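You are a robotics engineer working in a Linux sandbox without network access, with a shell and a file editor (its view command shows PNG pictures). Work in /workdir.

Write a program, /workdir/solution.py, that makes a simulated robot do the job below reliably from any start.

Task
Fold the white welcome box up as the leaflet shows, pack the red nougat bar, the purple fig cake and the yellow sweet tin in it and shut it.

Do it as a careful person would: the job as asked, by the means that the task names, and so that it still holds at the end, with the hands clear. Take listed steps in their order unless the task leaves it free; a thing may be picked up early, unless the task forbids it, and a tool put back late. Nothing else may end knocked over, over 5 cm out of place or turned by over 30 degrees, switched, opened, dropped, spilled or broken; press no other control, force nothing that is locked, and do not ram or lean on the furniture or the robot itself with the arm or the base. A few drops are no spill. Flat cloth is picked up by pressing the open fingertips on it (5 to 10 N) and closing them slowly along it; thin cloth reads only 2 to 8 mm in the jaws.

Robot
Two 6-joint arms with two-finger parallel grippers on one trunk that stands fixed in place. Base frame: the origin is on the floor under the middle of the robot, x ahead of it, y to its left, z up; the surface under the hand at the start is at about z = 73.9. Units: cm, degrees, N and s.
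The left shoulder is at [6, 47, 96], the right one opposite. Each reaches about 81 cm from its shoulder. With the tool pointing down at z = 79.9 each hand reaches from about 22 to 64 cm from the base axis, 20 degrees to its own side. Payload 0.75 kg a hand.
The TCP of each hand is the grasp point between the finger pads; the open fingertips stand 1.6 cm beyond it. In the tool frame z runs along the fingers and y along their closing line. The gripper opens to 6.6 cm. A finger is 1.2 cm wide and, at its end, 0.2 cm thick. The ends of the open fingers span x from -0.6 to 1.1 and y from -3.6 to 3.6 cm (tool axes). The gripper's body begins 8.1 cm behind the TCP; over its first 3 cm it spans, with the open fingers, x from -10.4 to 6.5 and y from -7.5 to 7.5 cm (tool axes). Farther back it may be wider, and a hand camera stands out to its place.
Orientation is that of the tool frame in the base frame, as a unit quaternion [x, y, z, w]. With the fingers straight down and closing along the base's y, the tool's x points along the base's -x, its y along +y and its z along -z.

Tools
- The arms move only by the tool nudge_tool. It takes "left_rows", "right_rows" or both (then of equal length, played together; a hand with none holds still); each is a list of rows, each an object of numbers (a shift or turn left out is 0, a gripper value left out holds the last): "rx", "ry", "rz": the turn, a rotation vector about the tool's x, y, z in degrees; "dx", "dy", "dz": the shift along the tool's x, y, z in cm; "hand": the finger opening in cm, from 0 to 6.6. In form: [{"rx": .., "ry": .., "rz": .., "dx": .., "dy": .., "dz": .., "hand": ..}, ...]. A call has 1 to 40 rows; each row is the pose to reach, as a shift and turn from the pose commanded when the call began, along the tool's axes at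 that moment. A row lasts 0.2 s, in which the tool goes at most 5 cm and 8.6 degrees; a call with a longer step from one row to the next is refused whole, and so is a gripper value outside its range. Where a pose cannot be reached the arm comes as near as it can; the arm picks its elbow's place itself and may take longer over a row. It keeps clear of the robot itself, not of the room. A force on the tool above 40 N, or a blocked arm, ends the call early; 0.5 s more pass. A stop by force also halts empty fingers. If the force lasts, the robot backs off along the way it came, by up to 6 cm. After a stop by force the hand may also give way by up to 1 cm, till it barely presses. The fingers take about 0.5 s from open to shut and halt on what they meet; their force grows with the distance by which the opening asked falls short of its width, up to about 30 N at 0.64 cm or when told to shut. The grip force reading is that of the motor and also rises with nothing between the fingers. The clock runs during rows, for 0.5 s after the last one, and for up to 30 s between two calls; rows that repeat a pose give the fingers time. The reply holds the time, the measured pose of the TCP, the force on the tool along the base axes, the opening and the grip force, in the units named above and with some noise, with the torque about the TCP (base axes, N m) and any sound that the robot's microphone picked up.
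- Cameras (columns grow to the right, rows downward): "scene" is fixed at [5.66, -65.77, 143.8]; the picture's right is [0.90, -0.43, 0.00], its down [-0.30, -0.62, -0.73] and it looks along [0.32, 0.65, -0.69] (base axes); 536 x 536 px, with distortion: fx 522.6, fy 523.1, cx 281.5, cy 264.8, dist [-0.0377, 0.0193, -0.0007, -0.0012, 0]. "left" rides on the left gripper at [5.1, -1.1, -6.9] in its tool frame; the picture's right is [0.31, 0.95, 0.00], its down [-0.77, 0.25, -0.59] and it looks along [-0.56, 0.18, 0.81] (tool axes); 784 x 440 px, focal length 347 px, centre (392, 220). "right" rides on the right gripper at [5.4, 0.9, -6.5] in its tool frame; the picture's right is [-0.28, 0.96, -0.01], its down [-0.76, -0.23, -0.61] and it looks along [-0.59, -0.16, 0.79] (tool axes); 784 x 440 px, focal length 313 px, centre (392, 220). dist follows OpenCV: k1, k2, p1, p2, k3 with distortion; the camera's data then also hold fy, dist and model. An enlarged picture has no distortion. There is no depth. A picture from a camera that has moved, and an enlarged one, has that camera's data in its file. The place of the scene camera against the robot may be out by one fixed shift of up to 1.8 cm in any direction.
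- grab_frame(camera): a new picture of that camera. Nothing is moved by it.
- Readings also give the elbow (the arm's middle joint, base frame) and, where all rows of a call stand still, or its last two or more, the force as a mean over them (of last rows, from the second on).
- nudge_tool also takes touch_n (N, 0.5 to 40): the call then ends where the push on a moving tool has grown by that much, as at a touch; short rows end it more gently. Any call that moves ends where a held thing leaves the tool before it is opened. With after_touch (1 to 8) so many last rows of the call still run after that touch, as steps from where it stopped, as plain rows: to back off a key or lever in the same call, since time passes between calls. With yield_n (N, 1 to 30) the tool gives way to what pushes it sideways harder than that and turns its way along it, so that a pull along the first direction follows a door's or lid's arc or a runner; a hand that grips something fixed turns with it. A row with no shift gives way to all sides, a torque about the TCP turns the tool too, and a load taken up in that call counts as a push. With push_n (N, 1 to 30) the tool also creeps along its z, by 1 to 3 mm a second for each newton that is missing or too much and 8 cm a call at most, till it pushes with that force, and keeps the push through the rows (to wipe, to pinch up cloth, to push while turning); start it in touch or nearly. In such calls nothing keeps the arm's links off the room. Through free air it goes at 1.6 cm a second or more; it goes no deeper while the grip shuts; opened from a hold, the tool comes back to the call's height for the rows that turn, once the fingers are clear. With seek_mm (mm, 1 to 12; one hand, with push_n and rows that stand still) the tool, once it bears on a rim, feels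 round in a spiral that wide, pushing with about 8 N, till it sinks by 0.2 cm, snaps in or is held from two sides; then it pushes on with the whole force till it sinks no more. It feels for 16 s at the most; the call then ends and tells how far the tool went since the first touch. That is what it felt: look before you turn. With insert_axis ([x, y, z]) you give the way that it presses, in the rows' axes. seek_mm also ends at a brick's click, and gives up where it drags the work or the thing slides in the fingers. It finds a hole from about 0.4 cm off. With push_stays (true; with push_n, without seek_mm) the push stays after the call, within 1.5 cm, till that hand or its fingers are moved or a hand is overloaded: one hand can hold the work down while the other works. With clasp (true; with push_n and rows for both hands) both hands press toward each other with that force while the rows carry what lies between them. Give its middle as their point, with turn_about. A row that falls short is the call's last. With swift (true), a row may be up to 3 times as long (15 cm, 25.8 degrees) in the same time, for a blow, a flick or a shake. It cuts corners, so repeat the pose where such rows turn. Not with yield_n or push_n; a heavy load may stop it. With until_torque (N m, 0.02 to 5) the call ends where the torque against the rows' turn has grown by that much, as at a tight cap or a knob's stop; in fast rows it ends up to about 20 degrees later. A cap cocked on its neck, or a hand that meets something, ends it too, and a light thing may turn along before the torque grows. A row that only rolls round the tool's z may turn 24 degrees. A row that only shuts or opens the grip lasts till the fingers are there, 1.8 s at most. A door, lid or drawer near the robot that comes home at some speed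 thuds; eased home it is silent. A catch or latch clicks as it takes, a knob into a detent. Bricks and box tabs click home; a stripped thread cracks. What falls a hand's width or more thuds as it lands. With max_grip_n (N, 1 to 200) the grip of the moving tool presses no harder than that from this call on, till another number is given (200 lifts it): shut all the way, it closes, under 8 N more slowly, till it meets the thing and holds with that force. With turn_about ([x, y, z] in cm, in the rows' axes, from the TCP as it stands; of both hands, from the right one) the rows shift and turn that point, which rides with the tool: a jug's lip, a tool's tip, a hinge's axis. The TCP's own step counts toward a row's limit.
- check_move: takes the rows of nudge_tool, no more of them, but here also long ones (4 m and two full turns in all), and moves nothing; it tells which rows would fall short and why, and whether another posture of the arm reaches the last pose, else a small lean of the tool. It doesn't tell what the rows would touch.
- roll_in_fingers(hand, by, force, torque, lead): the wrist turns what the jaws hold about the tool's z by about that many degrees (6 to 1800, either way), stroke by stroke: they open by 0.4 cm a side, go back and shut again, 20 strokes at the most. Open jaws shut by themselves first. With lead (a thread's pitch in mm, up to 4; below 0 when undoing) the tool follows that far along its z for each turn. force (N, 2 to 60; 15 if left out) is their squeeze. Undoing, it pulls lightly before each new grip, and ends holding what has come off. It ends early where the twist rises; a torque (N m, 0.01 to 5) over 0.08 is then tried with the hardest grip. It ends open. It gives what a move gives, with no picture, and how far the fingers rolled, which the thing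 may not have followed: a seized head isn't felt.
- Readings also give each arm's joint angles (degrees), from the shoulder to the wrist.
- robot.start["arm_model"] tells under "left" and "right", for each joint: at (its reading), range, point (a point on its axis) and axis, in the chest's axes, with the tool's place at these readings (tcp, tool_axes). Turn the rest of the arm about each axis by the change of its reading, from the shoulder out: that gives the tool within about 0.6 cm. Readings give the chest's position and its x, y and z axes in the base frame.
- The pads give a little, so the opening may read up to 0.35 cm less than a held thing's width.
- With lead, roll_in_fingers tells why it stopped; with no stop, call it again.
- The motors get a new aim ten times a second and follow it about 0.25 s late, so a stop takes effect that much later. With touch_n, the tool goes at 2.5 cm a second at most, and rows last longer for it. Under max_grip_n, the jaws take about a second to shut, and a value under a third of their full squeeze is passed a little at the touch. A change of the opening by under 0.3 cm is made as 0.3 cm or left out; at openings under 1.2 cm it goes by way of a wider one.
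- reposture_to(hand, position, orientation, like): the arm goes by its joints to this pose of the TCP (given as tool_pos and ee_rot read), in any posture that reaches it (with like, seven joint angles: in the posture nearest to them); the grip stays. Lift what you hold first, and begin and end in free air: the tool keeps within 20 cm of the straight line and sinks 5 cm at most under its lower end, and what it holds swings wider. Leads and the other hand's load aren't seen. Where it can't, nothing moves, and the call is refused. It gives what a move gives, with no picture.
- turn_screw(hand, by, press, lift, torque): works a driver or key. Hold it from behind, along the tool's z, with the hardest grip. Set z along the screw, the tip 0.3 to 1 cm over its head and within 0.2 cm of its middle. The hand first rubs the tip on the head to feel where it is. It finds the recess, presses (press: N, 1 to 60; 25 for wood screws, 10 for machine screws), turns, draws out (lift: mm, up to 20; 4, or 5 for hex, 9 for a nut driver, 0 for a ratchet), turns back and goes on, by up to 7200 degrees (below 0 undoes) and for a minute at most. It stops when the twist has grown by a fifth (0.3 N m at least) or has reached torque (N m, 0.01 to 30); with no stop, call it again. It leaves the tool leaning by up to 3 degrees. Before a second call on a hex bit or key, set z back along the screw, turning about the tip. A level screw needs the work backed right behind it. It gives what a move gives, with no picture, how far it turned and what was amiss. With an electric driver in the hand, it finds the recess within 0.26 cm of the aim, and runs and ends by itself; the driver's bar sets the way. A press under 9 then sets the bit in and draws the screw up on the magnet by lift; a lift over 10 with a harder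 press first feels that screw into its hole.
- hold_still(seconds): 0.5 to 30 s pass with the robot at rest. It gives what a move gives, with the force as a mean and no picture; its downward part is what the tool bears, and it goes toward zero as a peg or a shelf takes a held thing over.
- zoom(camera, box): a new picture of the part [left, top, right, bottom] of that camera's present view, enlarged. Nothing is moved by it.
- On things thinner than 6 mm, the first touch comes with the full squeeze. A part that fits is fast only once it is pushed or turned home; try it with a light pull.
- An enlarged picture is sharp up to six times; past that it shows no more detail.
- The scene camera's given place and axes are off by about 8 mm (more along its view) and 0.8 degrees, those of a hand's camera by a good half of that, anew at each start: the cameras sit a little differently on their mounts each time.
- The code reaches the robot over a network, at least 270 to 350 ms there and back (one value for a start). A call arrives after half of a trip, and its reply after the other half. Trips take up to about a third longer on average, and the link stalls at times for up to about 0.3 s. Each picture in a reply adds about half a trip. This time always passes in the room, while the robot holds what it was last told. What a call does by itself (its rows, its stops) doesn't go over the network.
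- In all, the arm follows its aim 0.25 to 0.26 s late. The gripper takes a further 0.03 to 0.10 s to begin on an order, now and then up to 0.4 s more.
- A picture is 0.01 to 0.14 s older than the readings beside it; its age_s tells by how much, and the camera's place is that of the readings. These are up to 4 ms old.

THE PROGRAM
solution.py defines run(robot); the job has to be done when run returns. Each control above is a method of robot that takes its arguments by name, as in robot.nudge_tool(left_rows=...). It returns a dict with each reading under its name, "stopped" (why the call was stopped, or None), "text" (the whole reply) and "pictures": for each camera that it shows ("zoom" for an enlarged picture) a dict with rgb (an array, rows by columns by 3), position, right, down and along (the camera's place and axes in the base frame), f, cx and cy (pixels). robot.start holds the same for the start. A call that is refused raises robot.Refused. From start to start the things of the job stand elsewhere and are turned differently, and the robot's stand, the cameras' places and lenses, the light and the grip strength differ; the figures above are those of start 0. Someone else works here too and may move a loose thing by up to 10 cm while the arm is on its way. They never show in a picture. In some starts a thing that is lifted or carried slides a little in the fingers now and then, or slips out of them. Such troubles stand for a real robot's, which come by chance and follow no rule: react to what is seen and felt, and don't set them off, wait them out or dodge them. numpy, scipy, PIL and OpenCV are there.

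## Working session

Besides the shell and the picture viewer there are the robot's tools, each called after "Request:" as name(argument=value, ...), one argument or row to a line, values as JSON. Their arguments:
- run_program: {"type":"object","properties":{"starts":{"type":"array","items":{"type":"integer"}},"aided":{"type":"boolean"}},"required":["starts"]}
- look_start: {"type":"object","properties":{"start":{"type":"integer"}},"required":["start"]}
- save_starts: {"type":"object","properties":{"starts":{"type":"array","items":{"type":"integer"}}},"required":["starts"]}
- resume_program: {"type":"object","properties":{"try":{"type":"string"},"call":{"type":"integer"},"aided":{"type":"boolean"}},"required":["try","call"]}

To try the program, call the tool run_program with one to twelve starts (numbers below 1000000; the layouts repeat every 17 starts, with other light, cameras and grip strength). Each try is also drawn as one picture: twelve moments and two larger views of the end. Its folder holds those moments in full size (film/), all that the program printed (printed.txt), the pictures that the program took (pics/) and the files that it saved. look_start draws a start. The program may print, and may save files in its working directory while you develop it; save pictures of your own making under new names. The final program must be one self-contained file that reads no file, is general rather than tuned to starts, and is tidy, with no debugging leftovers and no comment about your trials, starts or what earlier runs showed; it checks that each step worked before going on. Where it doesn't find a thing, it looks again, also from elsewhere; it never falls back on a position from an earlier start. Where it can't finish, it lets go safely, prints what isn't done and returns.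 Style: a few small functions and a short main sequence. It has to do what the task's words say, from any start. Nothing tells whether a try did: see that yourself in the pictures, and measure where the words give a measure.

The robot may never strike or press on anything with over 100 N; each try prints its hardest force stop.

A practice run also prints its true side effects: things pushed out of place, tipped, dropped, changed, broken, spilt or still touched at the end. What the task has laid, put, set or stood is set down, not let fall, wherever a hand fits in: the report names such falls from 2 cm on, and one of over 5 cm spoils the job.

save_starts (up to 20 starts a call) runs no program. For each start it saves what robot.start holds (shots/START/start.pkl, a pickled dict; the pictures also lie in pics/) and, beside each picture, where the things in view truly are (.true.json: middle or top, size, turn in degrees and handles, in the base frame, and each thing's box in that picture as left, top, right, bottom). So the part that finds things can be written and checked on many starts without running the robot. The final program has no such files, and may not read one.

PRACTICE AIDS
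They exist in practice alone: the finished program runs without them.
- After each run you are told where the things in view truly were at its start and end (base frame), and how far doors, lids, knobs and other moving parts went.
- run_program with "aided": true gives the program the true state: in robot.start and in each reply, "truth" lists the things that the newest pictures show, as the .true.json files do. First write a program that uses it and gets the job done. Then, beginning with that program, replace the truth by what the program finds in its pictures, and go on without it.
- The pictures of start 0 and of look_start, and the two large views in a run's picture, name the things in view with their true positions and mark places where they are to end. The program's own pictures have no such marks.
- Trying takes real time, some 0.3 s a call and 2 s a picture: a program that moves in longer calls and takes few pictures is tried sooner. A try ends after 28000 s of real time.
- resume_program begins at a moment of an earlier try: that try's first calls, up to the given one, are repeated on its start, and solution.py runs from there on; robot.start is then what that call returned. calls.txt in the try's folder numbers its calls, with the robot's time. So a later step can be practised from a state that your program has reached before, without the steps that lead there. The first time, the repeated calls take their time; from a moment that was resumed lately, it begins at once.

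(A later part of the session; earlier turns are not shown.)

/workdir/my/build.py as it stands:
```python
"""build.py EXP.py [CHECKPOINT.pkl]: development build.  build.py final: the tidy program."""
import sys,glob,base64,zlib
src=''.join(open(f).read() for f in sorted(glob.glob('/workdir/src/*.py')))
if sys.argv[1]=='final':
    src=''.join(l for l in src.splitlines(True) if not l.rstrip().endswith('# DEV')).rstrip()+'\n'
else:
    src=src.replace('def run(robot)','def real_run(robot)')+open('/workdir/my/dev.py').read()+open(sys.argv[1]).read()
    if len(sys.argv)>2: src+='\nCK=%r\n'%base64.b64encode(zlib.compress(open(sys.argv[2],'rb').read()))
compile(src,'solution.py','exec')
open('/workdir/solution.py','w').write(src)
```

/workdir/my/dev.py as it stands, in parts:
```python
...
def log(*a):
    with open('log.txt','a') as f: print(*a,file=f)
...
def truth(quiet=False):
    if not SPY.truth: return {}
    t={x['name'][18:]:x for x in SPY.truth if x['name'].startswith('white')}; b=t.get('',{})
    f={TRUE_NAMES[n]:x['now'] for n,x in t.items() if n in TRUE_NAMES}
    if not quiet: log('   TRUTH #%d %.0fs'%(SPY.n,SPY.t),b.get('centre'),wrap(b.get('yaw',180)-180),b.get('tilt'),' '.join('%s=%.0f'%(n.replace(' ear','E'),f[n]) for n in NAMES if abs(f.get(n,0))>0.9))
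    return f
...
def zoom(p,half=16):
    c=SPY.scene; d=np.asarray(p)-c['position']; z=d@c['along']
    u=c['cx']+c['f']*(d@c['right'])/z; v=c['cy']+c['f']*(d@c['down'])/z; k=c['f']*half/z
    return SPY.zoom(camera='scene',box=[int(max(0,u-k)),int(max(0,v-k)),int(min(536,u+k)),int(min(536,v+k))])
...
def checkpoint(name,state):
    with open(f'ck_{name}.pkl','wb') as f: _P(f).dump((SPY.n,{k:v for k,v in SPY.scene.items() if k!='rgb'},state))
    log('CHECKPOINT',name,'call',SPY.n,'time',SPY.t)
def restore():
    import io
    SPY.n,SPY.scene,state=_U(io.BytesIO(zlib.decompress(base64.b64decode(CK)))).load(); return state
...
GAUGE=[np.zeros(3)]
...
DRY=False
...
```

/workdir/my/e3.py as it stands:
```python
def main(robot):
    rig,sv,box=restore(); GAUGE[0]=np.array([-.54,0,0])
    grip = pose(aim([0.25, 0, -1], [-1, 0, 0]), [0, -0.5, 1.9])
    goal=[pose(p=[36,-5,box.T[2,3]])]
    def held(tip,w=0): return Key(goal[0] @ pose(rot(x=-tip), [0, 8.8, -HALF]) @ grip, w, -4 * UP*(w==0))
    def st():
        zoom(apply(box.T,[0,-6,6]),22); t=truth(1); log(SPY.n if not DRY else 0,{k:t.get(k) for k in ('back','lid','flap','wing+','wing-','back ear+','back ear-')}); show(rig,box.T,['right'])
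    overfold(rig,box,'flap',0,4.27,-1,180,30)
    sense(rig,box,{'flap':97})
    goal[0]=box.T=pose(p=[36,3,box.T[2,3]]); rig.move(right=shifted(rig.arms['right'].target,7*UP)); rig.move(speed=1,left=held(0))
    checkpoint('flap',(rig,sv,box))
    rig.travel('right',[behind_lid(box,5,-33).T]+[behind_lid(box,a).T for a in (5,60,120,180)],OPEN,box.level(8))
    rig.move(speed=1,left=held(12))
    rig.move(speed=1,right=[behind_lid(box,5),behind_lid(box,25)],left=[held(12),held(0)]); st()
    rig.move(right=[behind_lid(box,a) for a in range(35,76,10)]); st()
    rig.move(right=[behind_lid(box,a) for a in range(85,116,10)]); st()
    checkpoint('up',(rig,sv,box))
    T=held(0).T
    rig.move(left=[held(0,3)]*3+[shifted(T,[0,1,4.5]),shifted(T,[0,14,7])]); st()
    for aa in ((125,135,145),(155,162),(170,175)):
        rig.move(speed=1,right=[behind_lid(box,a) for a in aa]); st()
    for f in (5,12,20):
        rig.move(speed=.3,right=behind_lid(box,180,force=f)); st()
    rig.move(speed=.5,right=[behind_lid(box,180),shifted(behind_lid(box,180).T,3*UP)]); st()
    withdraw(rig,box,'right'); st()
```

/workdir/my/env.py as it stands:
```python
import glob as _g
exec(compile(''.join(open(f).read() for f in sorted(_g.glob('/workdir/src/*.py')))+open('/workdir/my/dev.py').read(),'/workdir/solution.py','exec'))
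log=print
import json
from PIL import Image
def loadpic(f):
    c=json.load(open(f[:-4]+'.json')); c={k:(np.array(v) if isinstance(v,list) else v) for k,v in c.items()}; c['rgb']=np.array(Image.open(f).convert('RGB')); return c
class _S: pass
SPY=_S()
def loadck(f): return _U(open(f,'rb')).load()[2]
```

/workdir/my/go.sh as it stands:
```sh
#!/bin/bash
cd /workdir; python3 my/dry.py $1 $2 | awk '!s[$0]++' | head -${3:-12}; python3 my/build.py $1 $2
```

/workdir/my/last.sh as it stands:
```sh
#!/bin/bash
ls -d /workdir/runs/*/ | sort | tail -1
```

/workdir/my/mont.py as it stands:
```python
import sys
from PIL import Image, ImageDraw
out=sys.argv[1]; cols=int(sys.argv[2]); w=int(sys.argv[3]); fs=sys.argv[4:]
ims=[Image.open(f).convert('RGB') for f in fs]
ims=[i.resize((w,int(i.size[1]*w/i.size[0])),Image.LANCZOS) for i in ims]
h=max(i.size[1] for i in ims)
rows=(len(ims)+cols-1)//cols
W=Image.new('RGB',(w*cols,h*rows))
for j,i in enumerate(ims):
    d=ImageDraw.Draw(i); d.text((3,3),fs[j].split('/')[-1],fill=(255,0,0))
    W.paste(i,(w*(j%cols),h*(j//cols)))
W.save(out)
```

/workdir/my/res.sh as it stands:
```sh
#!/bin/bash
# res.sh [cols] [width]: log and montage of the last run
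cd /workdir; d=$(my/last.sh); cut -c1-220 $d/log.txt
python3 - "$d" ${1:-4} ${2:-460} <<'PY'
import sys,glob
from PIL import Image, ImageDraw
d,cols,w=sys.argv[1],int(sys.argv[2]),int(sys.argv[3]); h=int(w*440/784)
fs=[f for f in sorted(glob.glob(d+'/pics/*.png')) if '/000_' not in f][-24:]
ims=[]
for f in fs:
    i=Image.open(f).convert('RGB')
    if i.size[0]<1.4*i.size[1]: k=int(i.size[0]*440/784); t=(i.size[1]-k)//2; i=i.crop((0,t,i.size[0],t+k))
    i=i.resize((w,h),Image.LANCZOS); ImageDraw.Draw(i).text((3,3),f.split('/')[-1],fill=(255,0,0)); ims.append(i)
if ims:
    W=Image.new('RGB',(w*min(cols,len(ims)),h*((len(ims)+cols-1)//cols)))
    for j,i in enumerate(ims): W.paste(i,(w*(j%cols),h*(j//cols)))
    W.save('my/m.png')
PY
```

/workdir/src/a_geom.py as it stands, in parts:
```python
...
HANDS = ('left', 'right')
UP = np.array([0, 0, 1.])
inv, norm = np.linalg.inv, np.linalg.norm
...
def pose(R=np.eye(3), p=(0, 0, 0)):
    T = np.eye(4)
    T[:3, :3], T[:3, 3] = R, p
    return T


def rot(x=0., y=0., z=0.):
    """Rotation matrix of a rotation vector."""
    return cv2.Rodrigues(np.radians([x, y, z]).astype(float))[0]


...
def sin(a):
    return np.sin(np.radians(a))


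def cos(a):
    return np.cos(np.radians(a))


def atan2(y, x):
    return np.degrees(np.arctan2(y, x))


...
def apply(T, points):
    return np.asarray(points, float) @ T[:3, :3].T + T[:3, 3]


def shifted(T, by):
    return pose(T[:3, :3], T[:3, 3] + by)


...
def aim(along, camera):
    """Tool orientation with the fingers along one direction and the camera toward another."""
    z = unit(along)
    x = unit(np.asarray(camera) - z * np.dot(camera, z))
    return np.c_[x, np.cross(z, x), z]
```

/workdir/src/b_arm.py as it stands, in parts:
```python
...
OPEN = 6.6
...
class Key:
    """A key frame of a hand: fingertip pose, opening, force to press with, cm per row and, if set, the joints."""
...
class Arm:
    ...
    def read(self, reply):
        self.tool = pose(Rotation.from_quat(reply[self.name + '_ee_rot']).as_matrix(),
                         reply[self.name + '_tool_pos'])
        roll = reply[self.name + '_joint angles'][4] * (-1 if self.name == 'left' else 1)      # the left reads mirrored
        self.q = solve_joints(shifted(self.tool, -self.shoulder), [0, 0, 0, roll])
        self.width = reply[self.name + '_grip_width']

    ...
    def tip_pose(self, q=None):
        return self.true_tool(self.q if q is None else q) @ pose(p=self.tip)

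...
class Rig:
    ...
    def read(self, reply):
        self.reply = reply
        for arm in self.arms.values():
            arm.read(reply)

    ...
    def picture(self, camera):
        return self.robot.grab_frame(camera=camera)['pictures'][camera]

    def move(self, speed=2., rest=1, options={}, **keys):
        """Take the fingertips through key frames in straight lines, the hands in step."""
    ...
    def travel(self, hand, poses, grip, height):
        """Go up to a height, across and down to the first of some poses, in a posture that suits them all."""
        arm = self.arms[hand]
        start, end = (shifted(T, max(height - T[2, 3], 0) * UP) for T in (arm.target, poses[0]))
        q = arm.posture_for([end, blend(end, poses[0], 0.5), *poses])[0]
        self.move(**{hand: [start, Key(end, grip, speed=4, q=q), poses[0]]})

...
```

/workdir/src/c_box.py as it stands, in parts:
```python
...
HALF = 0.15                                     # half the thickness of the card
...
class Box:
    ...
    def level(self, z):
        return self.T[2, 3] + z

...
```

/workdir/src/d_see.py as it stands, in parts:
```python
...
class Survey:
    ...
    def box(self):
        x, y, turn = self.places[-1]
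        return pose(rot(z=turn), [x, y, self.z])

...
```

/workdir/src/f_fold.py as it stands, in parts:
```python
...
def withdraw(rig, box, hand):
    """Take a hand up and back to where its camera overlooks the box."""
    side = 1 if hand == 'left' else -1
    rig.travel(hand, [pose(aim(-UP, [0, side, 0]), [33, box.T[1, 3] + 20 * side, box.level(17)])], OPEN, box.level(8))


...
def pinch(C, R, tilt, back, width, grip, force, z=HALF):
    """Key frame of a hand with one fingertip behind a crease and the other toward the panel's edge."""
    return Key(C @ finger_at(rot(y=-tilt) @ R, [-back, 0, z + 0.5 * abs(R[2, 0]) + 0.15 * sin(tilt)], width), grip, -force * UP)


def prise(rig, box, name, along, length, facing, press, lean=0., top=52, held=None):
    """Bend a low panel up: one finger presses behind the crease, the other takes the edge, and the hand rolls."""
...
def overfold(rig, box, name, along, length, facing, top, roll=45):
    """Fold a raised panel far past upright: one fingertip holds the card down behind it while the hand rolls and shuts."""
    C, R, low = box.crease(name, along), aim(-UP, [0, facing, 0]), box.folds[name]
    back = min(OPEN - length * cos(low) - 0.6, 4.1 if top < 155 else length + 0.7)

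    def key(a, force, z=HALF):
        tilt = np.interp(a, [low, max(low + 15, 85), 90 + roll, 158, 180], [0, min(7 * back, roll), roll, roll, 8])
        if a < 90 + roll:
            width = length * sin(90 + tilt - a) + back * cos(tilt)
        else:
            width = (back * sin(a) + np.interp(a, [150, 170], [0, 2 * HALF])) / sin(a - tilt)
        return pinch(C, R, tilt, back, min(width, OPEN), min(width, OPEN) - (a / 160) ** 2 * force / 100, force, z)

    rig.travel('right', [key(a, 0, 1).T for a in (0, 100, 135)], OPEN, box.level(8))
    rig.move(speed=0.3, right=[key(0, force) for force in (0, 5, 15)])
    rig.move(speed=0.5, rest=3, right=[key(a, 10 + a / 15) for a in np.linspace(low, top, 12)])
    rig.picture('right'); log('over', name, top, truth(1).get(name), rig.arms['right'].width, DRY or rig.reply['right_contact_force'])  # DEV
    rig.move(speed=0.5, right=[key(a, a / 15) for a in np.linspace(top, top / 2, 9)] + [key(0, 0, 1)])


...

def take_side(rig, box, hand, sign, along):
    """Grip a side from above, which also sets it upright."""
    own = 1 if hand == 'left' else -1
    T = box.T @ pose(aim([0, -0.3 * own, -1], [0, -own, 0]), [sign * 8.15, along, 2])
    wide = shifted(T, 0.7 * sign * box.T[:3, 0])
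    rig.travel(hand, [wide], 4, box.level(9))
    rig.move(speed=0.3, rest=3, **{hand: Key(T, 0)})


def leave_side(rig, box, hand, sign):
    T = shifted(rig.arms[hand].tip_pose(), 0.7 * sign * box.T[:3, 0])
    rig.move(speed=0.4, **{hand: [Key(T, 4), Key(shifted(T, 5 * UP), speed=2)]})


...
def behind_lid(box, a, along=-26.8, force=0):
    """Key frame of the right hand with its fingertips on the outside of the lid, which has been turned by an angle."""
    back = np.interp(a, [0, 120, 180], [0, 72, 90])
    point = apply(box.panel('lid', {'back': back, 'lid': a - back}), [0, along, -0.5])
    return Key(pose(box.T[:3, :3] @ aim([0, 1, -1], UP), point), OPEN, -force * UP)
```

View /workdir/my/m.png

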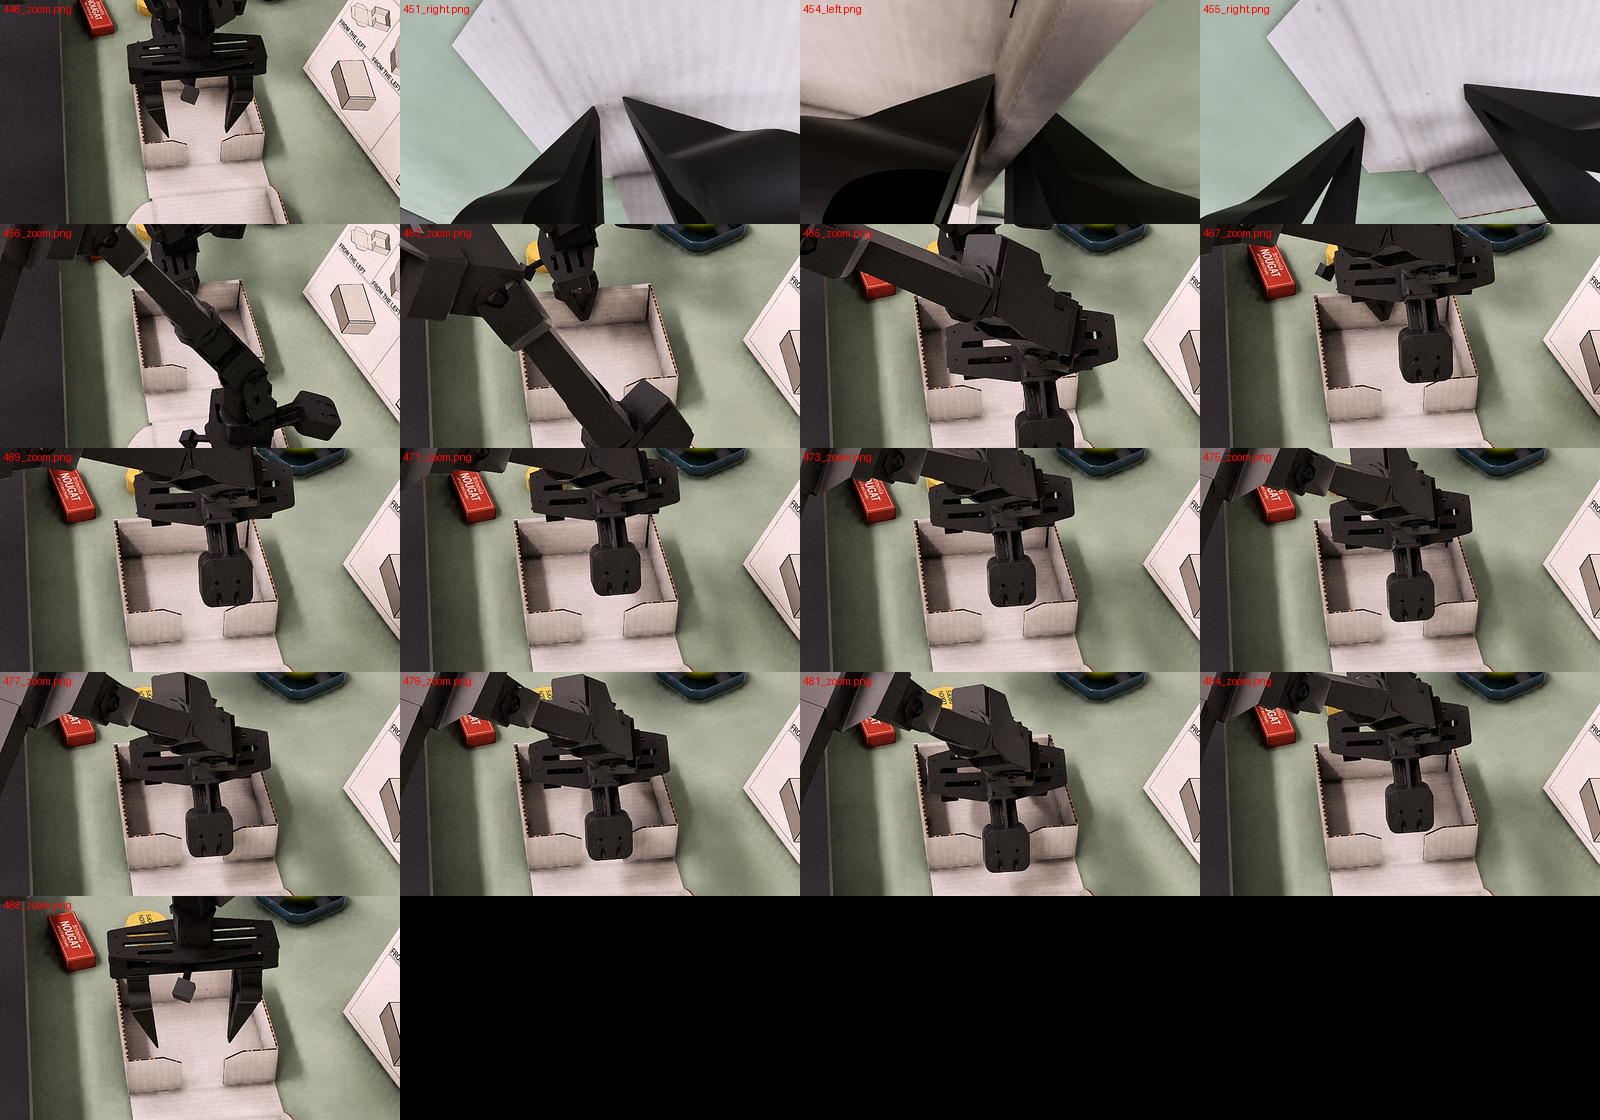

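```bash
cd /workdir && grep -c . runs/056_start11/calls.txt; grep -n -i "stop\|left the" runs/056_start11/calls.txt | tail -8 | cut -c1-200; sed -n '311,330p' runs/056_start11/calls.txt | cut -c1-100 | paste - <(sed -n '311,330p' runs/057_start11/calls.txt | cut -c1-100) | head -24
python3 - <<'E'
s=open('/workdir/my/e3.py').read()
a=s.index("    overfold(rig,box,'flap'"); b=s.index("    goal[0]=box.T=pose(p=[36,3")
s=s[:a]+'''    for name,x,along,length,facing,top in (('wing+',33,-23,4.43,-1,172),('wing-',40.5,-23,4.43,1,172),('flap',36,0,4.27,-1,180)):
        goal[0]=box.T=pose(p=[x,-5,box.T[2,3]]); rig.move(speed=1,left=held(0))
        sense(rig,box)
        prise(rig,box,name,along,length,facing,16,held=held)
        sense(rig,box,{name:38})
        overfold(rig,box,name,along,length,facing,140)
        sense(rig,box,{name:70})
        overfold(rig,box,name,along,length,facing,top,28)
        withdraw(rig,box,'right'); sense(rig,box,{name:90}); log(name,box.folds[name])
'''+s[b:]
s=s.replace(" rig.move(right=shifted(rig.arms['right'].target,7*UP));","")
open('/workdir/my/e3.py','w').write(s)
E
my/go.sh my/e3.py runs/055_start11/ck_held.pkl 80 | grep -E "plat=[01-]|room|hands|Failed|Error|body=[0-]"
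```

```text
381
311 677.3 s zoom	311 677.3 s zoom
312 680.1 s nudge_tool	312 680.1 s nudge_tool
313 680.5 s grab_frame	313 680.5 s grab_frame
314 681.0 s grab_frame	314 681.0 s grab_frame
315 681.4 s zoom	315 681.4 s zoom
316 684.7 s nudge_tool	316 684.7 s nudge_tool
317 686.4 s nudge_tool	317 686.4 s nudge_tool
318 688.2 s nudge_tool	318 688.2 s nudge_tool
319 688.5 s grab_frame	319 688.5 s grab_frame
320 692.1 s nudge_tool	320 692.1 s nudge_tool
321 692.5 s grab_frame	321 692.5 s grab_frame
322 701.5 s nudge_tool	322 701.5 s nudge_tool
323 701.8 s grab_frame	323 701.8 s grab_frame
324 706.0 s nudge_tool	324 706.0 s nudge_tool
325 706.3 s grab_frame	325 706.3 s grab_frame
326 706.8 s grab_frame	326 706.8 s grab_frame
327 707.3 s grab_frame	327 707.3 s grab_frame
328 707.7 s zoom	328 707.7 s zoom
329 710.5 s nudge_tool	329 710.5 s nudge_tool
330 712.5 s nudge_tool	330 712.5 s nudge_tool
overfold r 20 table=1.8 leaf=1.1 body=0.2wing+ 
```

Request:
resume_program(
  try="055_start11",
  call=277,
  aided=true,
)

```text
start 11: the program ran to its end; ended at 876 s after 135 calls; force stops 0; side effects: none; picture: runs/058_start11/film.png
truly, at the start (base frame, cm): white welcome box middle [31.9, -5.5, 73.8], turned -180.0 degrees; red nougat bar middle [23.4, 24.8, 74.6], turned -79.0 degrees; white welcome box inside top [31.9, -5.7, 74.0], turned -180.0 degrees; purple fig cake middle [32.1, 43.4, 74.7], turned -91.0 degrees; yellow sweet tin middle [33.0, 29.5, 74.7], turned 93.0 degrees; white welcome box left side middle [42.6, -5.5, 73.8], turned to -0.0 degrees (shut 90.0, open 0.0); white welcome box front wall middle [31.9, 5.7, 73.8], turned to -0.0 degrees (shut 90.0, open 0.0); white welcome box left front ear middle [42.6, 5.7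, 73.8], turned to -0.0 degrees (shut 90.0, open 0.0); white welcome box wall top middle [31.9, 8.6, 73.8], turned to -0.0 degrees (shut 90.0, open 0.0); white welcome box back wall middle [31.9, -16.8, 73.8], turned to -0.0 degrees (shut 90.0, open 0.0); white welcome box right side middle [21.2, -5.5, 73.8], turned to -0.0 degrees (shut 90.0, open 0.0); white welcome box left back ear middle [42.6, -16.7, 73.8], turned to 0.0 degrees (shut 90.0, open 0.0); white welcome box inner wall middle [31.9, 11.4, 73.8], turned to -0.0 degrees (shut 90.0, open 0.0); white welcome box right front ear middle [21.2, 5.7, 73.8], turned to -0.0 degrees (shut 90.0, open 0.0); tennis ball middle [55.2, 31.5, 77.4], turned 118.0 degrees; white welcome box right back ear middle [21.2, -16.7, 73.8], turned to 0.0 degrees (shut 90.0, open 0.0)
truly, at the end (base frame, cm): white welcome box middle [35.3, 29.4, 73.8], turned -178.0 degrees; red nougat bar middle [23.4, 24.8, 74.6], turned -79.0 degrees; white welcome box right back ear middle [30.2, 20.9, 76.4], turned to 90.5 degrees (shut 90.0, open 0.0); white welcome box back wall middle [35.6, 18.6, 75.4], turned to 36.6 degrees (shut 90.0, open 0.0); white welcome box left side middle [43.5, 29.6, 76.4], turned to 89.1 degrees (shut 90.0, open 0.0); white welcome box right side middle [27.2, 29.1, 76.4], turned to 89.1 degrees (shut 90.0, open 0.0); white welcome box wall top middle [35.1, 37.7, 79.0], turned to 86.4 degrees (shut 90.0, open 0.0); white welcome box inner wall middle [35.1, 37.3, 76.5], turned to 92.7 degrees (shut 90.0, open 0.0); white welcome box front wall middle [35.1, 38.0, 76.4], turned to 89.4 degrees (shut 90.0, open 0.0); white welcome box lid middle [35.9, 10.0, 81.7], turned to -0.1 degrees (shut 90.0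, open 0.0); white welcome box left lid wing middle [43.7, 11.1, 83.5], turned to 86.5 degrees (shut 90.0, open 0.0); white welcome box right lid wing middle [28.1, 10.7, 83.5], turned to 90.2 degrees (shut 90.0, open 0.0); white welcome box lid flap middle [36.0, 4.7, 88.3], turned to 89.5 degrees (shut 90.0, open 0.0); tennis ball middle [55.2, 31.5, 77.4], turned 118.0 degrees; blue trinket dish middle [55.2, 31.5, 74.7], turned -62.0 degrees; box leaflet middle [68.8, -12.6, 87.0], turned -78.0 degrees
truly, parts that move: white welcome box left side turns from 90 (shut) to 0 (open) degrees: -0 at the start, -0 to 89.2 on the way, 89.1 at the end; white welcome box front wall turns from 90 (shut) to 0 (open) degrees: -0 at the start, -0 to 90.4 on the way, 89.4 at the end; white welcome box left front ear turns from 90 (shut) to 0 (open) degrees: -0 at the start, -0 to 89.9 on the way, 89.6 at the end; white welcome box wall top turns from 90 (shut) to 0 (open) degrees: -0 at the start, -0 to 89.2 on the way, 86.4 at the end; white welcome box back wall turns from 90 (shut) to 0 (open) degrees: -0 at the start, -9.3 to 61.2 on the way, 36.6 at the end; white welcome box right side turns from 90 (shut) to 0 (open) degrees: -0 at the start, -0 to 89.2 on the way, 89.1 at the end; white welcome box left back ear turns from 90 (shut) to 0 (open) degrees: 0 at the start, 0 to 90.1 on the way, 89.8 at the end; white welcome box inner wall turns from 90 (shut) to 0 (open) degrees: -0 at the start, -0 to 93.2 on the way, 92.7 at the end
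```

```bash
cd /workdir && sed -i 's/\[-24:\]/[-16:]/' my/res.sh && my/res.sh 4 400 | grep -v TRUTH
```

```text
wing+ up 5.18 0.0 {'wing+': 1, 'lid': -6, 'back': -9}
wing+ down 5.01 3.4 {'wing+': 16, 'lid': 0, 'back': 0}
wing+ roll 3.78 7.3 {'wing+': 69, 'lid': 0, 'back': 0}
wing+ off 6.58 0.1 {'wing+': 33, 'lid': 0, 'back': 0}
over wing+ 140 124.5 1.2 [7.3, -0.1, 21.5]
over wing+ 172 156.3 2.06 [-3.4, -3.7, 16.0]
wing+ 86.6
wing- up 5.2 0.0 {'wing-': 1, 'lid': -6, 'back': -9}
wing- down 5.09 3.7 {'wing-': 15, 'lid': 0, 'back': 0}
wing- roll 4.1 7.5 {'wing-': 79, 'lid': 0, 'back': 0}
wing- off 6.58 0.0 {'wing-': 40, 'lid': 0, 'back': 0}
over wing- 140 137.9 1.34 [-16.3, -7.9, 25.0]
over wing- 172 161.5 2.3 [-1.4, -0.4, 22.6]
wing- 90.3
flap up 5.06 1.0 {'flap': 1, 'lid': -6, 'back': -8}
flap down 4.8 2.1 {'flap': 16, 'lid': 0, 'back': 0}
flap roll 4.02 5.0 {'flap': 76, 'lid': 0, 'back': 0}
flap off 6.59 0.1 {'flap': 37, 'lid': 0, 'back': 0}
over flap 140 132.4 1.31 [-11.4, -11.8, 25.0]
over flap 180 159.0 2.18 [1.4, -1.4, 26.6]
flap 89.1
CHECKPOINT flap call 382 time 823.5
388 {'back': None, 'lid': 12.8, 'flap': 89.1, 'wing+': 86.5, 'wing-': 90.3, 'back ear+': None, 'back ear-': None}
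   r tip [ -0.07 -25.86   6.49] err [-0.07 -0.25  0.11] F [8.2, 0.9, -8.1] w 6.54 q [ 16  22 130  76  42  39]
390 {'back': None, 'lid': 12.3, 'flap': 89.1, 'wing+': 86.5, 'wing-': 90.3, 'back ear+': None, 'back ear-': None}
   r tip [  0.18 -16.47  16.11] err [ 0.18 -0.36  0.02] F [-2.2, -3.6, -2.8] w 6.54 q [ 31  11 120  64  40  72]
392 {'back': None, 'lid': 13.1, 'flap': 89.1, 'wing+': 86.5, 'wing-': 90.3, 'back ear+': None, 'back ear-': None}
   r tip [ 0.26 -5.71 16.96] err [ 0.26 -0.3   0.16] F [-6.5, -8.4, 0.7] w 6.54 q [ 44  20 103  57  34  91]
CHECKPOINT up call 392 time 844.7
394 {'back': None, 'lid': 2.4, 'flap': 89.0, 'wing+': 86.5, 'wing-': 90.2, 'back ear+': 89.9, 'back ear-': None}
   r tip [ 0.17 -5.63 16.93] err [ 0.17 -0.21  0.13] F [-5.1, -5.5, 1.3] w 6.54 q [ 44  20 103  58  34  91]
396 {'back': 61.2, 'lid': 2.5, 'flap': 89.0, 'wing+': 86.5, 'wing-': 90.2, 'back ear+': None, 'back ear-': None}
   r tip [ 0.16  0.59 13.03] err [ 0.16 -0.23  0.13] F [-5.1, -7.4, 3.2] w 6.54 q [50 31 92 58 30 94]
398 {'back': 59.8, 'lid': 2.6, 'flap': 90.2, 'wing+': 86.5, 'wing-': 90.2, 'back ear+': None, 'back ear-': None}
   r tip [0.37 2.89 9.87] err [ 0.37 -0.24  0.29] F [-6.2, -9.2, 3.8] w 6.54 q [52 38 88 60 28 93]
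400 {'back': 46.0, 'lid': 1.5, 'flap': 95.2, 'wing+': 86.5, 'wing-': 90.2, 'back ear+': 89.9, 'back ear-': 90.6}
   r tip [0.42 3.88 6.95] err [ 0.42 -0.29  0.21] F [-4.8, -7.4, 5.3] w 6.54 q [52 43 85 64 26 89]
402 {'back': 39.7, 'lid': 0.7, 'flap': 98.2, 'wing+': 86.5, 'wing-': 90.2, 'back ear+': 89.8, 'back ear-': 90.6}
   r tip [0.27 3.85 5.2 ] err [ 0.27 -0.55 -0.4 ] F [-4.8, -8.2, 4.6] w 6.54 q [52 45 85 66 26 87]
404 {'back': 38.3, 'lid': 0.5, 'flap': 98.3, 'wing+': 86.5, 'wing-': 90.2, 'back ear+': 89.8, 'back ear-': 90.6}
   r tip [0.17 3.72 4.75] err [ 0.17 -0.68 -0.85] F [-1.8, -2.8, 4.1] w 6.54 q [52 45 85 66 25 87]
406 {'back': 33.5, 'lid': -0.3, 'flap': 98.6, 'wing+': 86.5, 'wing-': 90.2, 'back ear+': 89.8, 'back ear-': 90.5}
   r tip [-0.18  3.12  3.17] err [-0.18 -1.28 -2.43] F [0.9, -0.6, 2.8] w 6.54 q [52 46 85 64 25 88]
408 {'back': 41.1, 'lid': -0.2, 'flap': 89.5, 'wing+': 86.5, 'wing-': 90.2, 'back ear+': 89.8, 'back ear-': 90.5}
   r tip [0.17 4.13 8.55] err [ 0.17 -0.27 -0.05] F [3.7, 4.3, -7.0] w 6.54 q [53 41 85 59 27 94]
412 {'back': 36.6, 'lid': -0.1, 'flap': None, 'wing+': 86.5, 'wing-': 90.2, 'back ear+': 89.8, 'back ear-': 90.5}
   r tip [ -2.84 -20.17  17.12] err [ 0.16 -0.17  0.12] F [7.3, 8.1, -2.8] w 6.54 q [ 49  13 100  -1  65 -41]
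```

View /workdir/my/m.png

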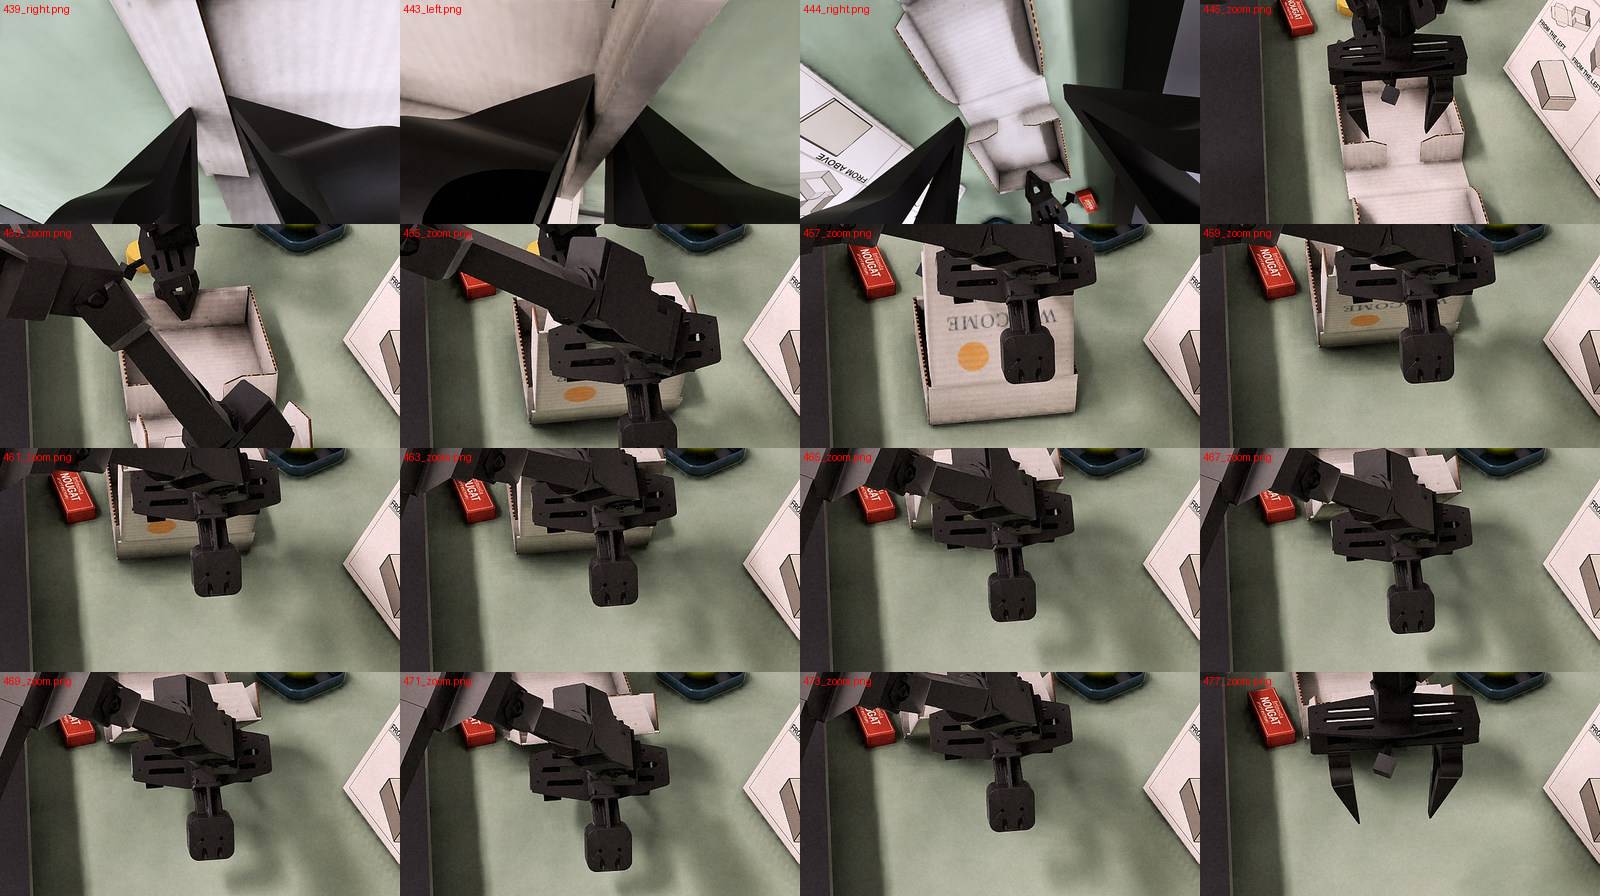

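```bash
cd /workdir; cat > /tmp/a.py <<'E'
exec(open('/workdir/my/env.py').read())
rig,sv,box=loadck('runs/058_start11/ck_flap.pkl'); a=rig.arms['right']
S=np.loadtxt('runs/058_start11/servo.txt'); S=S[S[:,0]==0]
for r in S:
    if r[21]<-19:
        T=a.tip_pose(r[7:13]); G=a.tip_pose(r[13:19]); print(r[21],T[:3,3]-[0,0,box.T[2,3]],(T-G)[:3,3],np.degrees(np.arcsin([T[2,1],G[2,1]])))
E
python3 /tmp/a.py; python3 my/mont.py my/m.png 2 700 runs/058_start11/pics/439_right.png runs/058_start11/pics/457_zoom.png
```

```text
-19.333 [ 38.04 -28.32   0.71] [ 0.05 -0.45 -0.07] [-43.36 -45.  ]
-21.467 [ 35.86 -28.54   0.61] [-0.09 -0.47  0.12] [-15.16 -15.27]
-19.333 [ 34.27 -27.77   0.82] [-0.12  0.03 -0.03] [43.75 45.  ]
-21.467 [ 36.27 -27.77   0.59] [-0.4  -0.05  0.08] [15.8  15.27]
-19.333 [ 35.98 -33.26   0.79] [ 0.03 -0.62 -0.05] [-43.72 -45.  ]
-22.0 [ 35.81 -31.9    0.71] [ 0.01 -0.73  0.39] [-8.51 -8.  ]
-20.0 [35.82  6.12  3.17] [-0.18 -1.28 -2.43] [-1.08  0.  ]
```

View /workdir/my/m.png

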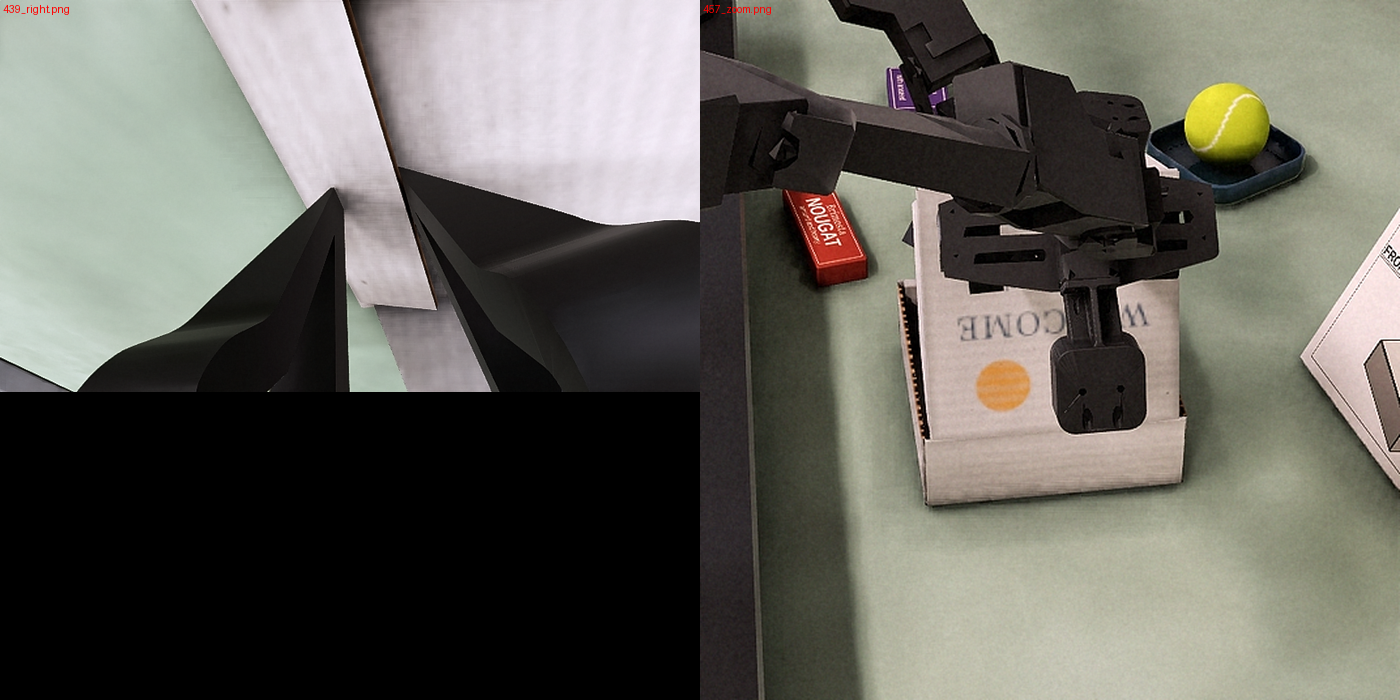

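```bash
cd /workdir && cat my/lay.py; python3 - <<'E'
import json,glob,numpy as np
for s in range(17):
    T={}
    for k in (s,s+17):
      for f in glob.glob(f'/workdir/shots/{k}/pics/*.true.json')+glob.glob(f'/workdir/shots/{k}/*.true.json'):
        j=json.load(open(f)); j=j if isinstance(j,list) else j.get('things',j)
        for t in j: T.setdefault(k,{})[t['name']]=t
    for k in T:
        o=f'{k:2d} '
        for n in ('white welcome box','red nougat bar','purple fig cake','yellow sweet tin'):
            t=T[k].get(n)
            if t:
                c=t.get('centre') or t.get('middle'); o+=f"{n.split()[-1]}({c[0]:.0f},{c[1]:.0f},{(t['yaw']-180*(n[0]=='w')+180)%360-180:.0f})"+(f"d{np.hypot(c[0]-6,c[1]-47):.0f} " if n[0]!='w' else ' ')
        for n,t in T[k].items():
            if not n.startswith(('white wel','red nou','purple fig','yellow sw')) and 'ball' not in n: c=t.get('centre') or t.get('middle'); o+=f"{n.split()[-1]}({c[0]:.0f},{c[1]:.0f}) "
        if k<17 or s<4: print(o)
E
```

```text
import json,glob,sys,os
for s in sorted(map(int,os.listdir('/workdir/shots')),key=lambda s:(s%17,s)):
    t={}
    for f in glob.glob(f'/workdir/shots/{s}/pics/*.true.json'):
        for x in json.load(open(f))['things']: t[x['name']]=x
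    o=f'{s:2d} '
    for n,x in sorted(t.items(),key=lambda k:k[0][::-1]):
        if not n.startswith('white welcome box '): o+=f"{n.split()[-1]}({x['centre'][0]:.0f},{x['centre'][1]:.0f},{x['yaw']:.0f}) "
        if 'dish' in n or 'leaf' in n: sz=globals().setdefault('S',{}).setdefault(n,set()).add(tuple(x['size']))
    if s>=17: print(o)
print(S)
 0 box(29,-6,-29) cake(50,8,-93)d59 tin(40,20,60)d43 dish(57,23) leaflet(64,-22) 
17 box(29,-6,-29) bar(33,35,-46)d30 cake(50,8,-93)d59 tin(40,20,60)d43 dish(57,23) 
 1 box(41,-24,-18) bar(38,26,-131)d38 cake(44,10,175)d53 tin(32,8,10)d47 dish(61,10) 
18 box(41,-24,-18) bar(38,26,-131)d38 cake(44,10,175)d53 tin(32,8,10)d47 
 2 box(43,-12,-25) bar(33,12,-111)d44 cake(48,22,66)d49 tin(40,11,51)d49 
19 box(43,-12,-25) bar(33,12,-111)d44 cake(48,22,66)d49 tin(40,11,51)d49 
 3 box(31,-18,-10) bar(22,13,67)d38 cake(38,10,109)d49 tin(40,22,32)d43 dish(51,13) 
20 box(31,-18,-10) bar(22,13,67)d38 cake(38,10,109)d49 tin(40,22,32)d43 dish(51,13) 
 4 box(37,-11,19) bar(28,14,-113)d40 cake(43,16,82)d48 tin(43,25,-114)d43 
 5 box(44,-16,7) bar(28,9,-108)d44 cake(44,10,17)d53 tin(35,9,-111)d48 
 6 box(42,-13,-13) bar(54,18,81)d56 cake(44,22,-20)d46 tin(30,12,32)d42 
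 7 box(35,-17,22) bar(27,25,-54)d30 cake(46,24,109)d46 tin(42,12,78)d50 dish(63,21) 
 8 box(42,-15,-34) bar(35,8,68)d49 cake(45,18,172)d48 tin(45,11,-64)d53 
 9 box(38,-11,27) bar(28,28,-92)d29 cake(34,17,-64)d41 tin(56,17,165)d58 
10 box(47,-20,6) bar(31,22,84)d35 cake(37,7,56)d50 tin(47,4,115)d59 dish(56,27) 
11 box(32,-6,0) bar(23,25,-79)d28 cake(32,43,-91)d26 tin(33,30,93)d32 
12 box(32,-22,19) bar(24,2,150)d48 cake(34,12,117)d45 tin(48,-2,-72)d64 leaflet(64,-42) dish(50,16) 
13 box(36,-1,-18) bar(27,33,-117)d25 cake(41,32,62)d38 tin(41,22,-151)d44 
14 box(41,-13,-3) bar(31,13,-54)d42 cake(41,28,-84)d40 tin(38,14,-48)d46 
15 box(38,-13,-15) bar(30,10,-117)d44 cake(38,25,17)d38 tin(43,13,-154)d50 
16 box(32,-11,1) bar(57,5,102)d66 cake(46,16,77)d50 tin(33,29,-43)d32 
```

```bash
cd /workdir && python3 - <<'E'
s=open('src/f_fold.py').read()
a=s.index("    back = min(OPEN - length * cos(low) - 0.6, 4.1 if"); b=s.index("    rig.travel('right', [key(a, 0, 1).T for a in (0, 100, 135)]")
s=s[:a]+'''    back = min(OPEN - length * cos(low) - 0.6, 4.1 if roll > 40 else 5.7)

    def key(a, force, z=HALF):
        if a < 90 + roll:
            tilt = np.interp(a, [low, max(low + 15, 85), 90 + roll], [0, min(7 * back, 0.7 * roll), roll])
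            width = length * sin(90 + tilt - a) + back * cos(tilt)
        else:
            x, y = back + back * sin(roll) * cos(a), back * sin(roll) * sin(a)
            tilt, width = atan2(y, x), np.hypot(x, y)
        return pinch(C, R, tilt, back, min(width, OPEN), min(width, OPEN) - sin(a) * force / 100, force, z)

'''+s[b:]
s=s.replace("def take_side(rig, box, hand, sign, along):","def take_side(rig, box, hand, sign, along, lean=0.3, z=2.):").replace("aim([0, -0.3 * own, -1], [0, -own, 0]), [sign * 8.15, along, 2])","aim([0, -lean * own, -1], [0, -own, 0]), [sign * 8.15, along, z])").replace("    rig.move(speed=0.3, rest=3, **{hand: Key(T, 0)})\n","    rig.move(speed=0.3, rest=3, **{hand: Key(T, 0)})\n    return T\n")
open('src/f_fold.py','w').write(s)
s=open('my/dev.py').read()
s+='''
def st(rig,box,keys=('back','lid','flap','wing+','wing-'),pics=HANDS):
    if DRY: return
    things={}
    for h in pics: rig.picture(h); things.update({x['name']:x for x in SPY.truth})
    zoom(apply(box.T,[0,-6,6]),22); things.update({x['name']:x for x in SPY.truth}); SPY.truth=list(things.values())
    t=truth(1); b=things.get('white welcome box',{}); a=rig.arms['right']
    log(SPY.n,' '.join(f'{k}={t.get(k)}' for k in keys),b.get('centre'),b.get('yaw'),b.get('tilt'),'r',apply(inv(box.T),a.tip_pose()[:3,3]),'lw',rig.arms['left'].width)
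'''
open('my/dev.py','w').write(s)
E
cat > my/e3.py <<'E'
def main(robot):
    rig,sv,box=restore(); GAUGE[0]=np.array([-.54,0,0])
    sense(rig,box)
    if min(box.folds[k] for k in ('flap','wing+','wing-'))<80: return log('diverged',box.folds)
    for i in range(2):
        overfold(rig,box,'flap',0,4.27,-1,180,35)
        sense(rig,box,{'flap':97}); log(box.folds['flap'])
    withdraw(rig,box,'right')
    L=rig.arms['left']; T=L.target
    rig.move(left=[Key(T,3)]*3+[shifted(T,6*UP)])
    sense(rig,box)
    checkpoint('flap',(rig,sv,box))
    T=take_side(rig,box,'left',-1,-1,.65,.9)
    rig.travel('right',[behind_lid(box,4,-33).T]+[behind_lid(box,a).T for a in (5,60,120,180)],OPEN,box.level(8))
    P=box.T@pose(p=[8.3,0,0]); lifted=P@pose(rot(y=20))@inv(P)@T
    rig.move(speed=1,left=lifted); st(rig,box,pics=['right'])
    rig.move(speed=1,right=[behind_lid(box,4,-29),behind_lid(box,16)],left=[lifted,Key(shifted(T,-.4*UP),0,-15*UP)]); st(rig,box,pics=['left'])
    rig.move(right=[behind_lid(box,a) for a in range(25,76,10)]); st(rig,box,pics=['left'])
    rig.move(right=[behind_lid(box,a) for a in range(85,116,10)]); st(rig,box,pics=['left'])
    rig.move(right=[behind_lid(box,a) for a in range(105,34,-10)]); st(rig,box,pics=['left'])
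    leave_side(rig,box,'left',-1)
    sense(rig,box)
    checkpoint('up',(rig,sv,box))
E
my/go.sh my/e3.py runs/058_start11/ck_flap.pkl 50 | grep -E "plat|room|hands|Failed|Error|body=[0-]"
```

```text
take_side>travel l 22 plat=2.8 body=1.6front fing=0.5floor 
leave_side l 6 plat=2.8 body=1.3front 
```

Request:
resume_program(
  try="058_start11",
  call=382,
  aided=true,
)

```text
start 11: the program ran to its end; ended at 920 s after 51 calls; force stops 0; side effects: none; picture: runs/059_start11/film.png
truly, at the start (base frame, cm): white welcome box middle [31.9, -5.5, 73.8], turned -180.0 degrees; red nougat bar middle [23.4, 24.8, 74.6], turned -79.0 degrees; white welcome box inside top [31.9, -5.7, 74.0], turned -180.0 degrees; purple fig cake middle [32.1, 43.4, 74.7], turned -91.0 degrees; yellow sweet tin middle [33.0, 29.5, 74.7], turned 93.0 degrees; white welcome box left side middle [42.6, -5.5, 73.8], turned to -0.0 degrees (shut 90.0, open 0.0); white welcome box front wall middle [31.9, 5.7, 73.8], turned to -0.0 degrees (shut 90.0, open 0.0); white welcome box left front ear middle [42.6, 5.7, 73.8], turned to -0.0 degrees (shut 90.0, open 0.0); white welcome box wall top middle [31.9, 8.6, 73.8], turned to -0.0 degrees (shut 90.0, open 0.0); white welcome box back wall middle [31.9, -16.8, 73.8], turned to -0.0 degrees (shut 90.0, open 0.0); white welcome box right side middle [21.2, -5.5, 73.8], turned to -0.0 degrees (shut 90.0, open 0.0); white welcome box left back ear middle [42.6, -16.7, 73.8], turned to 0.0 degrees (shut 90.0, open 0.0); white welcome box inner wall middle [31.9, 11.4, 73.8], turned to -0.0 degrees (shut 90.0, open 0.0); white welcome box right front ear middle [21.2, 5.7, 73.8], turned to -0.0 degrees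 (shut 90.0, open 0.0); tennis ball middle [55.2, 31.5, 77.4], turned 118.0 degrees; white welcome box right back ear middle [21.2, -16.7, 73.8], turned to 0.0 degrees (shut 90.0, open 0.0)
truly, at the end (base frame, cm): white welcome box middle [37.4, 3.7, 73.8], turned -179.0 degrees; white welcome box inside top [37.4, 3.6, 74.0], turned -179.0 degrees; purple fig cake middle [32.1, 43.4, 74.7], turned -91.0 degrees; yellow sweet tin middle [33.5, 26.5, 74.7], turned 94.0 degrees; white welcome box lid flap middle [37.8, -21.0, 87.4], turned to 102.6 degrees (shut 90.0, open 0.0); white welcome box right side middle [29.3, 3.6, 76.4], turned to 90.5 degrees (shut 90.0, open 0.0); white welcome box lid middle [37.7, -15.8, 81.4], turned to -0.4 degrees (shut 90.0, open 0.0); white welcome box right lid wing middle [30.0, -15.1, 83.2], turned to 90.2 degrees (shut 90.0, open 0.0); white welcome box right front ear middle [32.1, 12.0, 76.4], turned to 89.6 degrees (shut 90.0, open 0.0); white welcome box right back ear middle [32.3, -4.6, 76.4], turned to 90.9 degrees (shut 90.0, open 0.0); white welcome box left lid wing middle [45.5, -14.9, 83.2], turned to 86.4 degrees (shut 90.0, open 0.0); white welcome box wall top middle [37.3, 12.1, 79.0], turned to 86.0 degrees (shut 90.0, open 0.0); white welcome box inner wall middle [37.3, 11.7, 76.5], turned to 93.2 degrees (shut 90.0, open 0.0); white welcome box front wall middle [37.3, 12.4, 76.4], turned to 89.5 degrees (shut 90.0, open 0.0); white welcome box back wall middle [37.6, -7.0, 75.3], turned to 34.8 degrees (shut 90.0, open 0.0); white welcome box left front ear middle [42.5, 12.2, 76.4], turned to 89.6 degrees (shut 90.0, open 0.0)
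truly, parts that move: white welcome box left side turns from 90 (shut) to 0 (open) degrees: -0 at the start, -0 to 89.2 on the way, 89.1 at the end; white welcome box front wall turns from 90 (shut) to 0 (open) degrees: -0 at the start, -0 to 90.4 on the way, 89.5 at the end; white welcome box left front ear turns from 90 (shut) to 0 (open) degrees: -0 at the start, -0 to 89.9 on the way, 89.6 at the end; white welcome box wall top turns from 90 (shut) to 0 (open) degrees: -0 at the start, -0 to 89.2 on the way, 86 at the end; white welcome box back wall turns from 90 (shut) to 0 (open) degrees: -0 at the start, -9.3 to 90.5 on the way, 34.8 at the end; white welcome box right side turns from 90 (shut) to 0 (open) degrees: -0 at the start, -0 to 91.4 on the way, 90.5 at the end; white welcome box left back ear turns from 90 (shut) to 0 (open) degrees: 0 at the start, 0 to 90.1 on the way, 90 at the end; white welcome box inner wall turns from 90 (shut) to 0 (open) degrees: -0 at the start, -0 to 93.3 on the way, 93.2 at the end
```

```bash
cd /workdir && my/res.sh 4 400 | grep -v TRUTH
```

```text
over flap 180 172.0 2.4 [3.4, 1.1, 25.0]
100.0
over flap 180 172.0 2.42 [3.1, 0.1, 24.9]
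102.6
CHECKPOINT flap call 408 time 876.8
417 back=-0.3 lid=-0.1 flap=102.6 wing+=86.5 wing-=90.2 [36.7, 3.4, 76.6] 180.0 20 r [ -0.06 -33.04   1.41] lw 0.18
420 back=10.4 lid=10.4 flap=102.6 wing+=86.5 wing-=90.2 [36.9, 4.2, 74.0] -179.0 1 r [  0.52 -27.34   4.06] lw 0.19
423 back=54.3 lid=12.3 flap=102.6 wing+=86.5 wing-=90.2 [36.9, 4.2, 73.9] -179.0 1 r [  0.07 -16.5   16.05] lw 0.18
426 back=90.5 lid=11.4 flap=102.6 wing+=86.5 wing-=90.2 [36.9, 4.1, 73.9] -179.0 0 r [ 0.21 -5.68 16.98] lw 0.18
429 back=35.3 lid=-0.1 flap=102.6 wing+=86.5 wing-=90.2 [36.9, 4.1, 73.9] -179.0 1 r [ -0.08 -24.44   9.22] lw 0.18
CHECKPOINT up call 433 time 918.8
```

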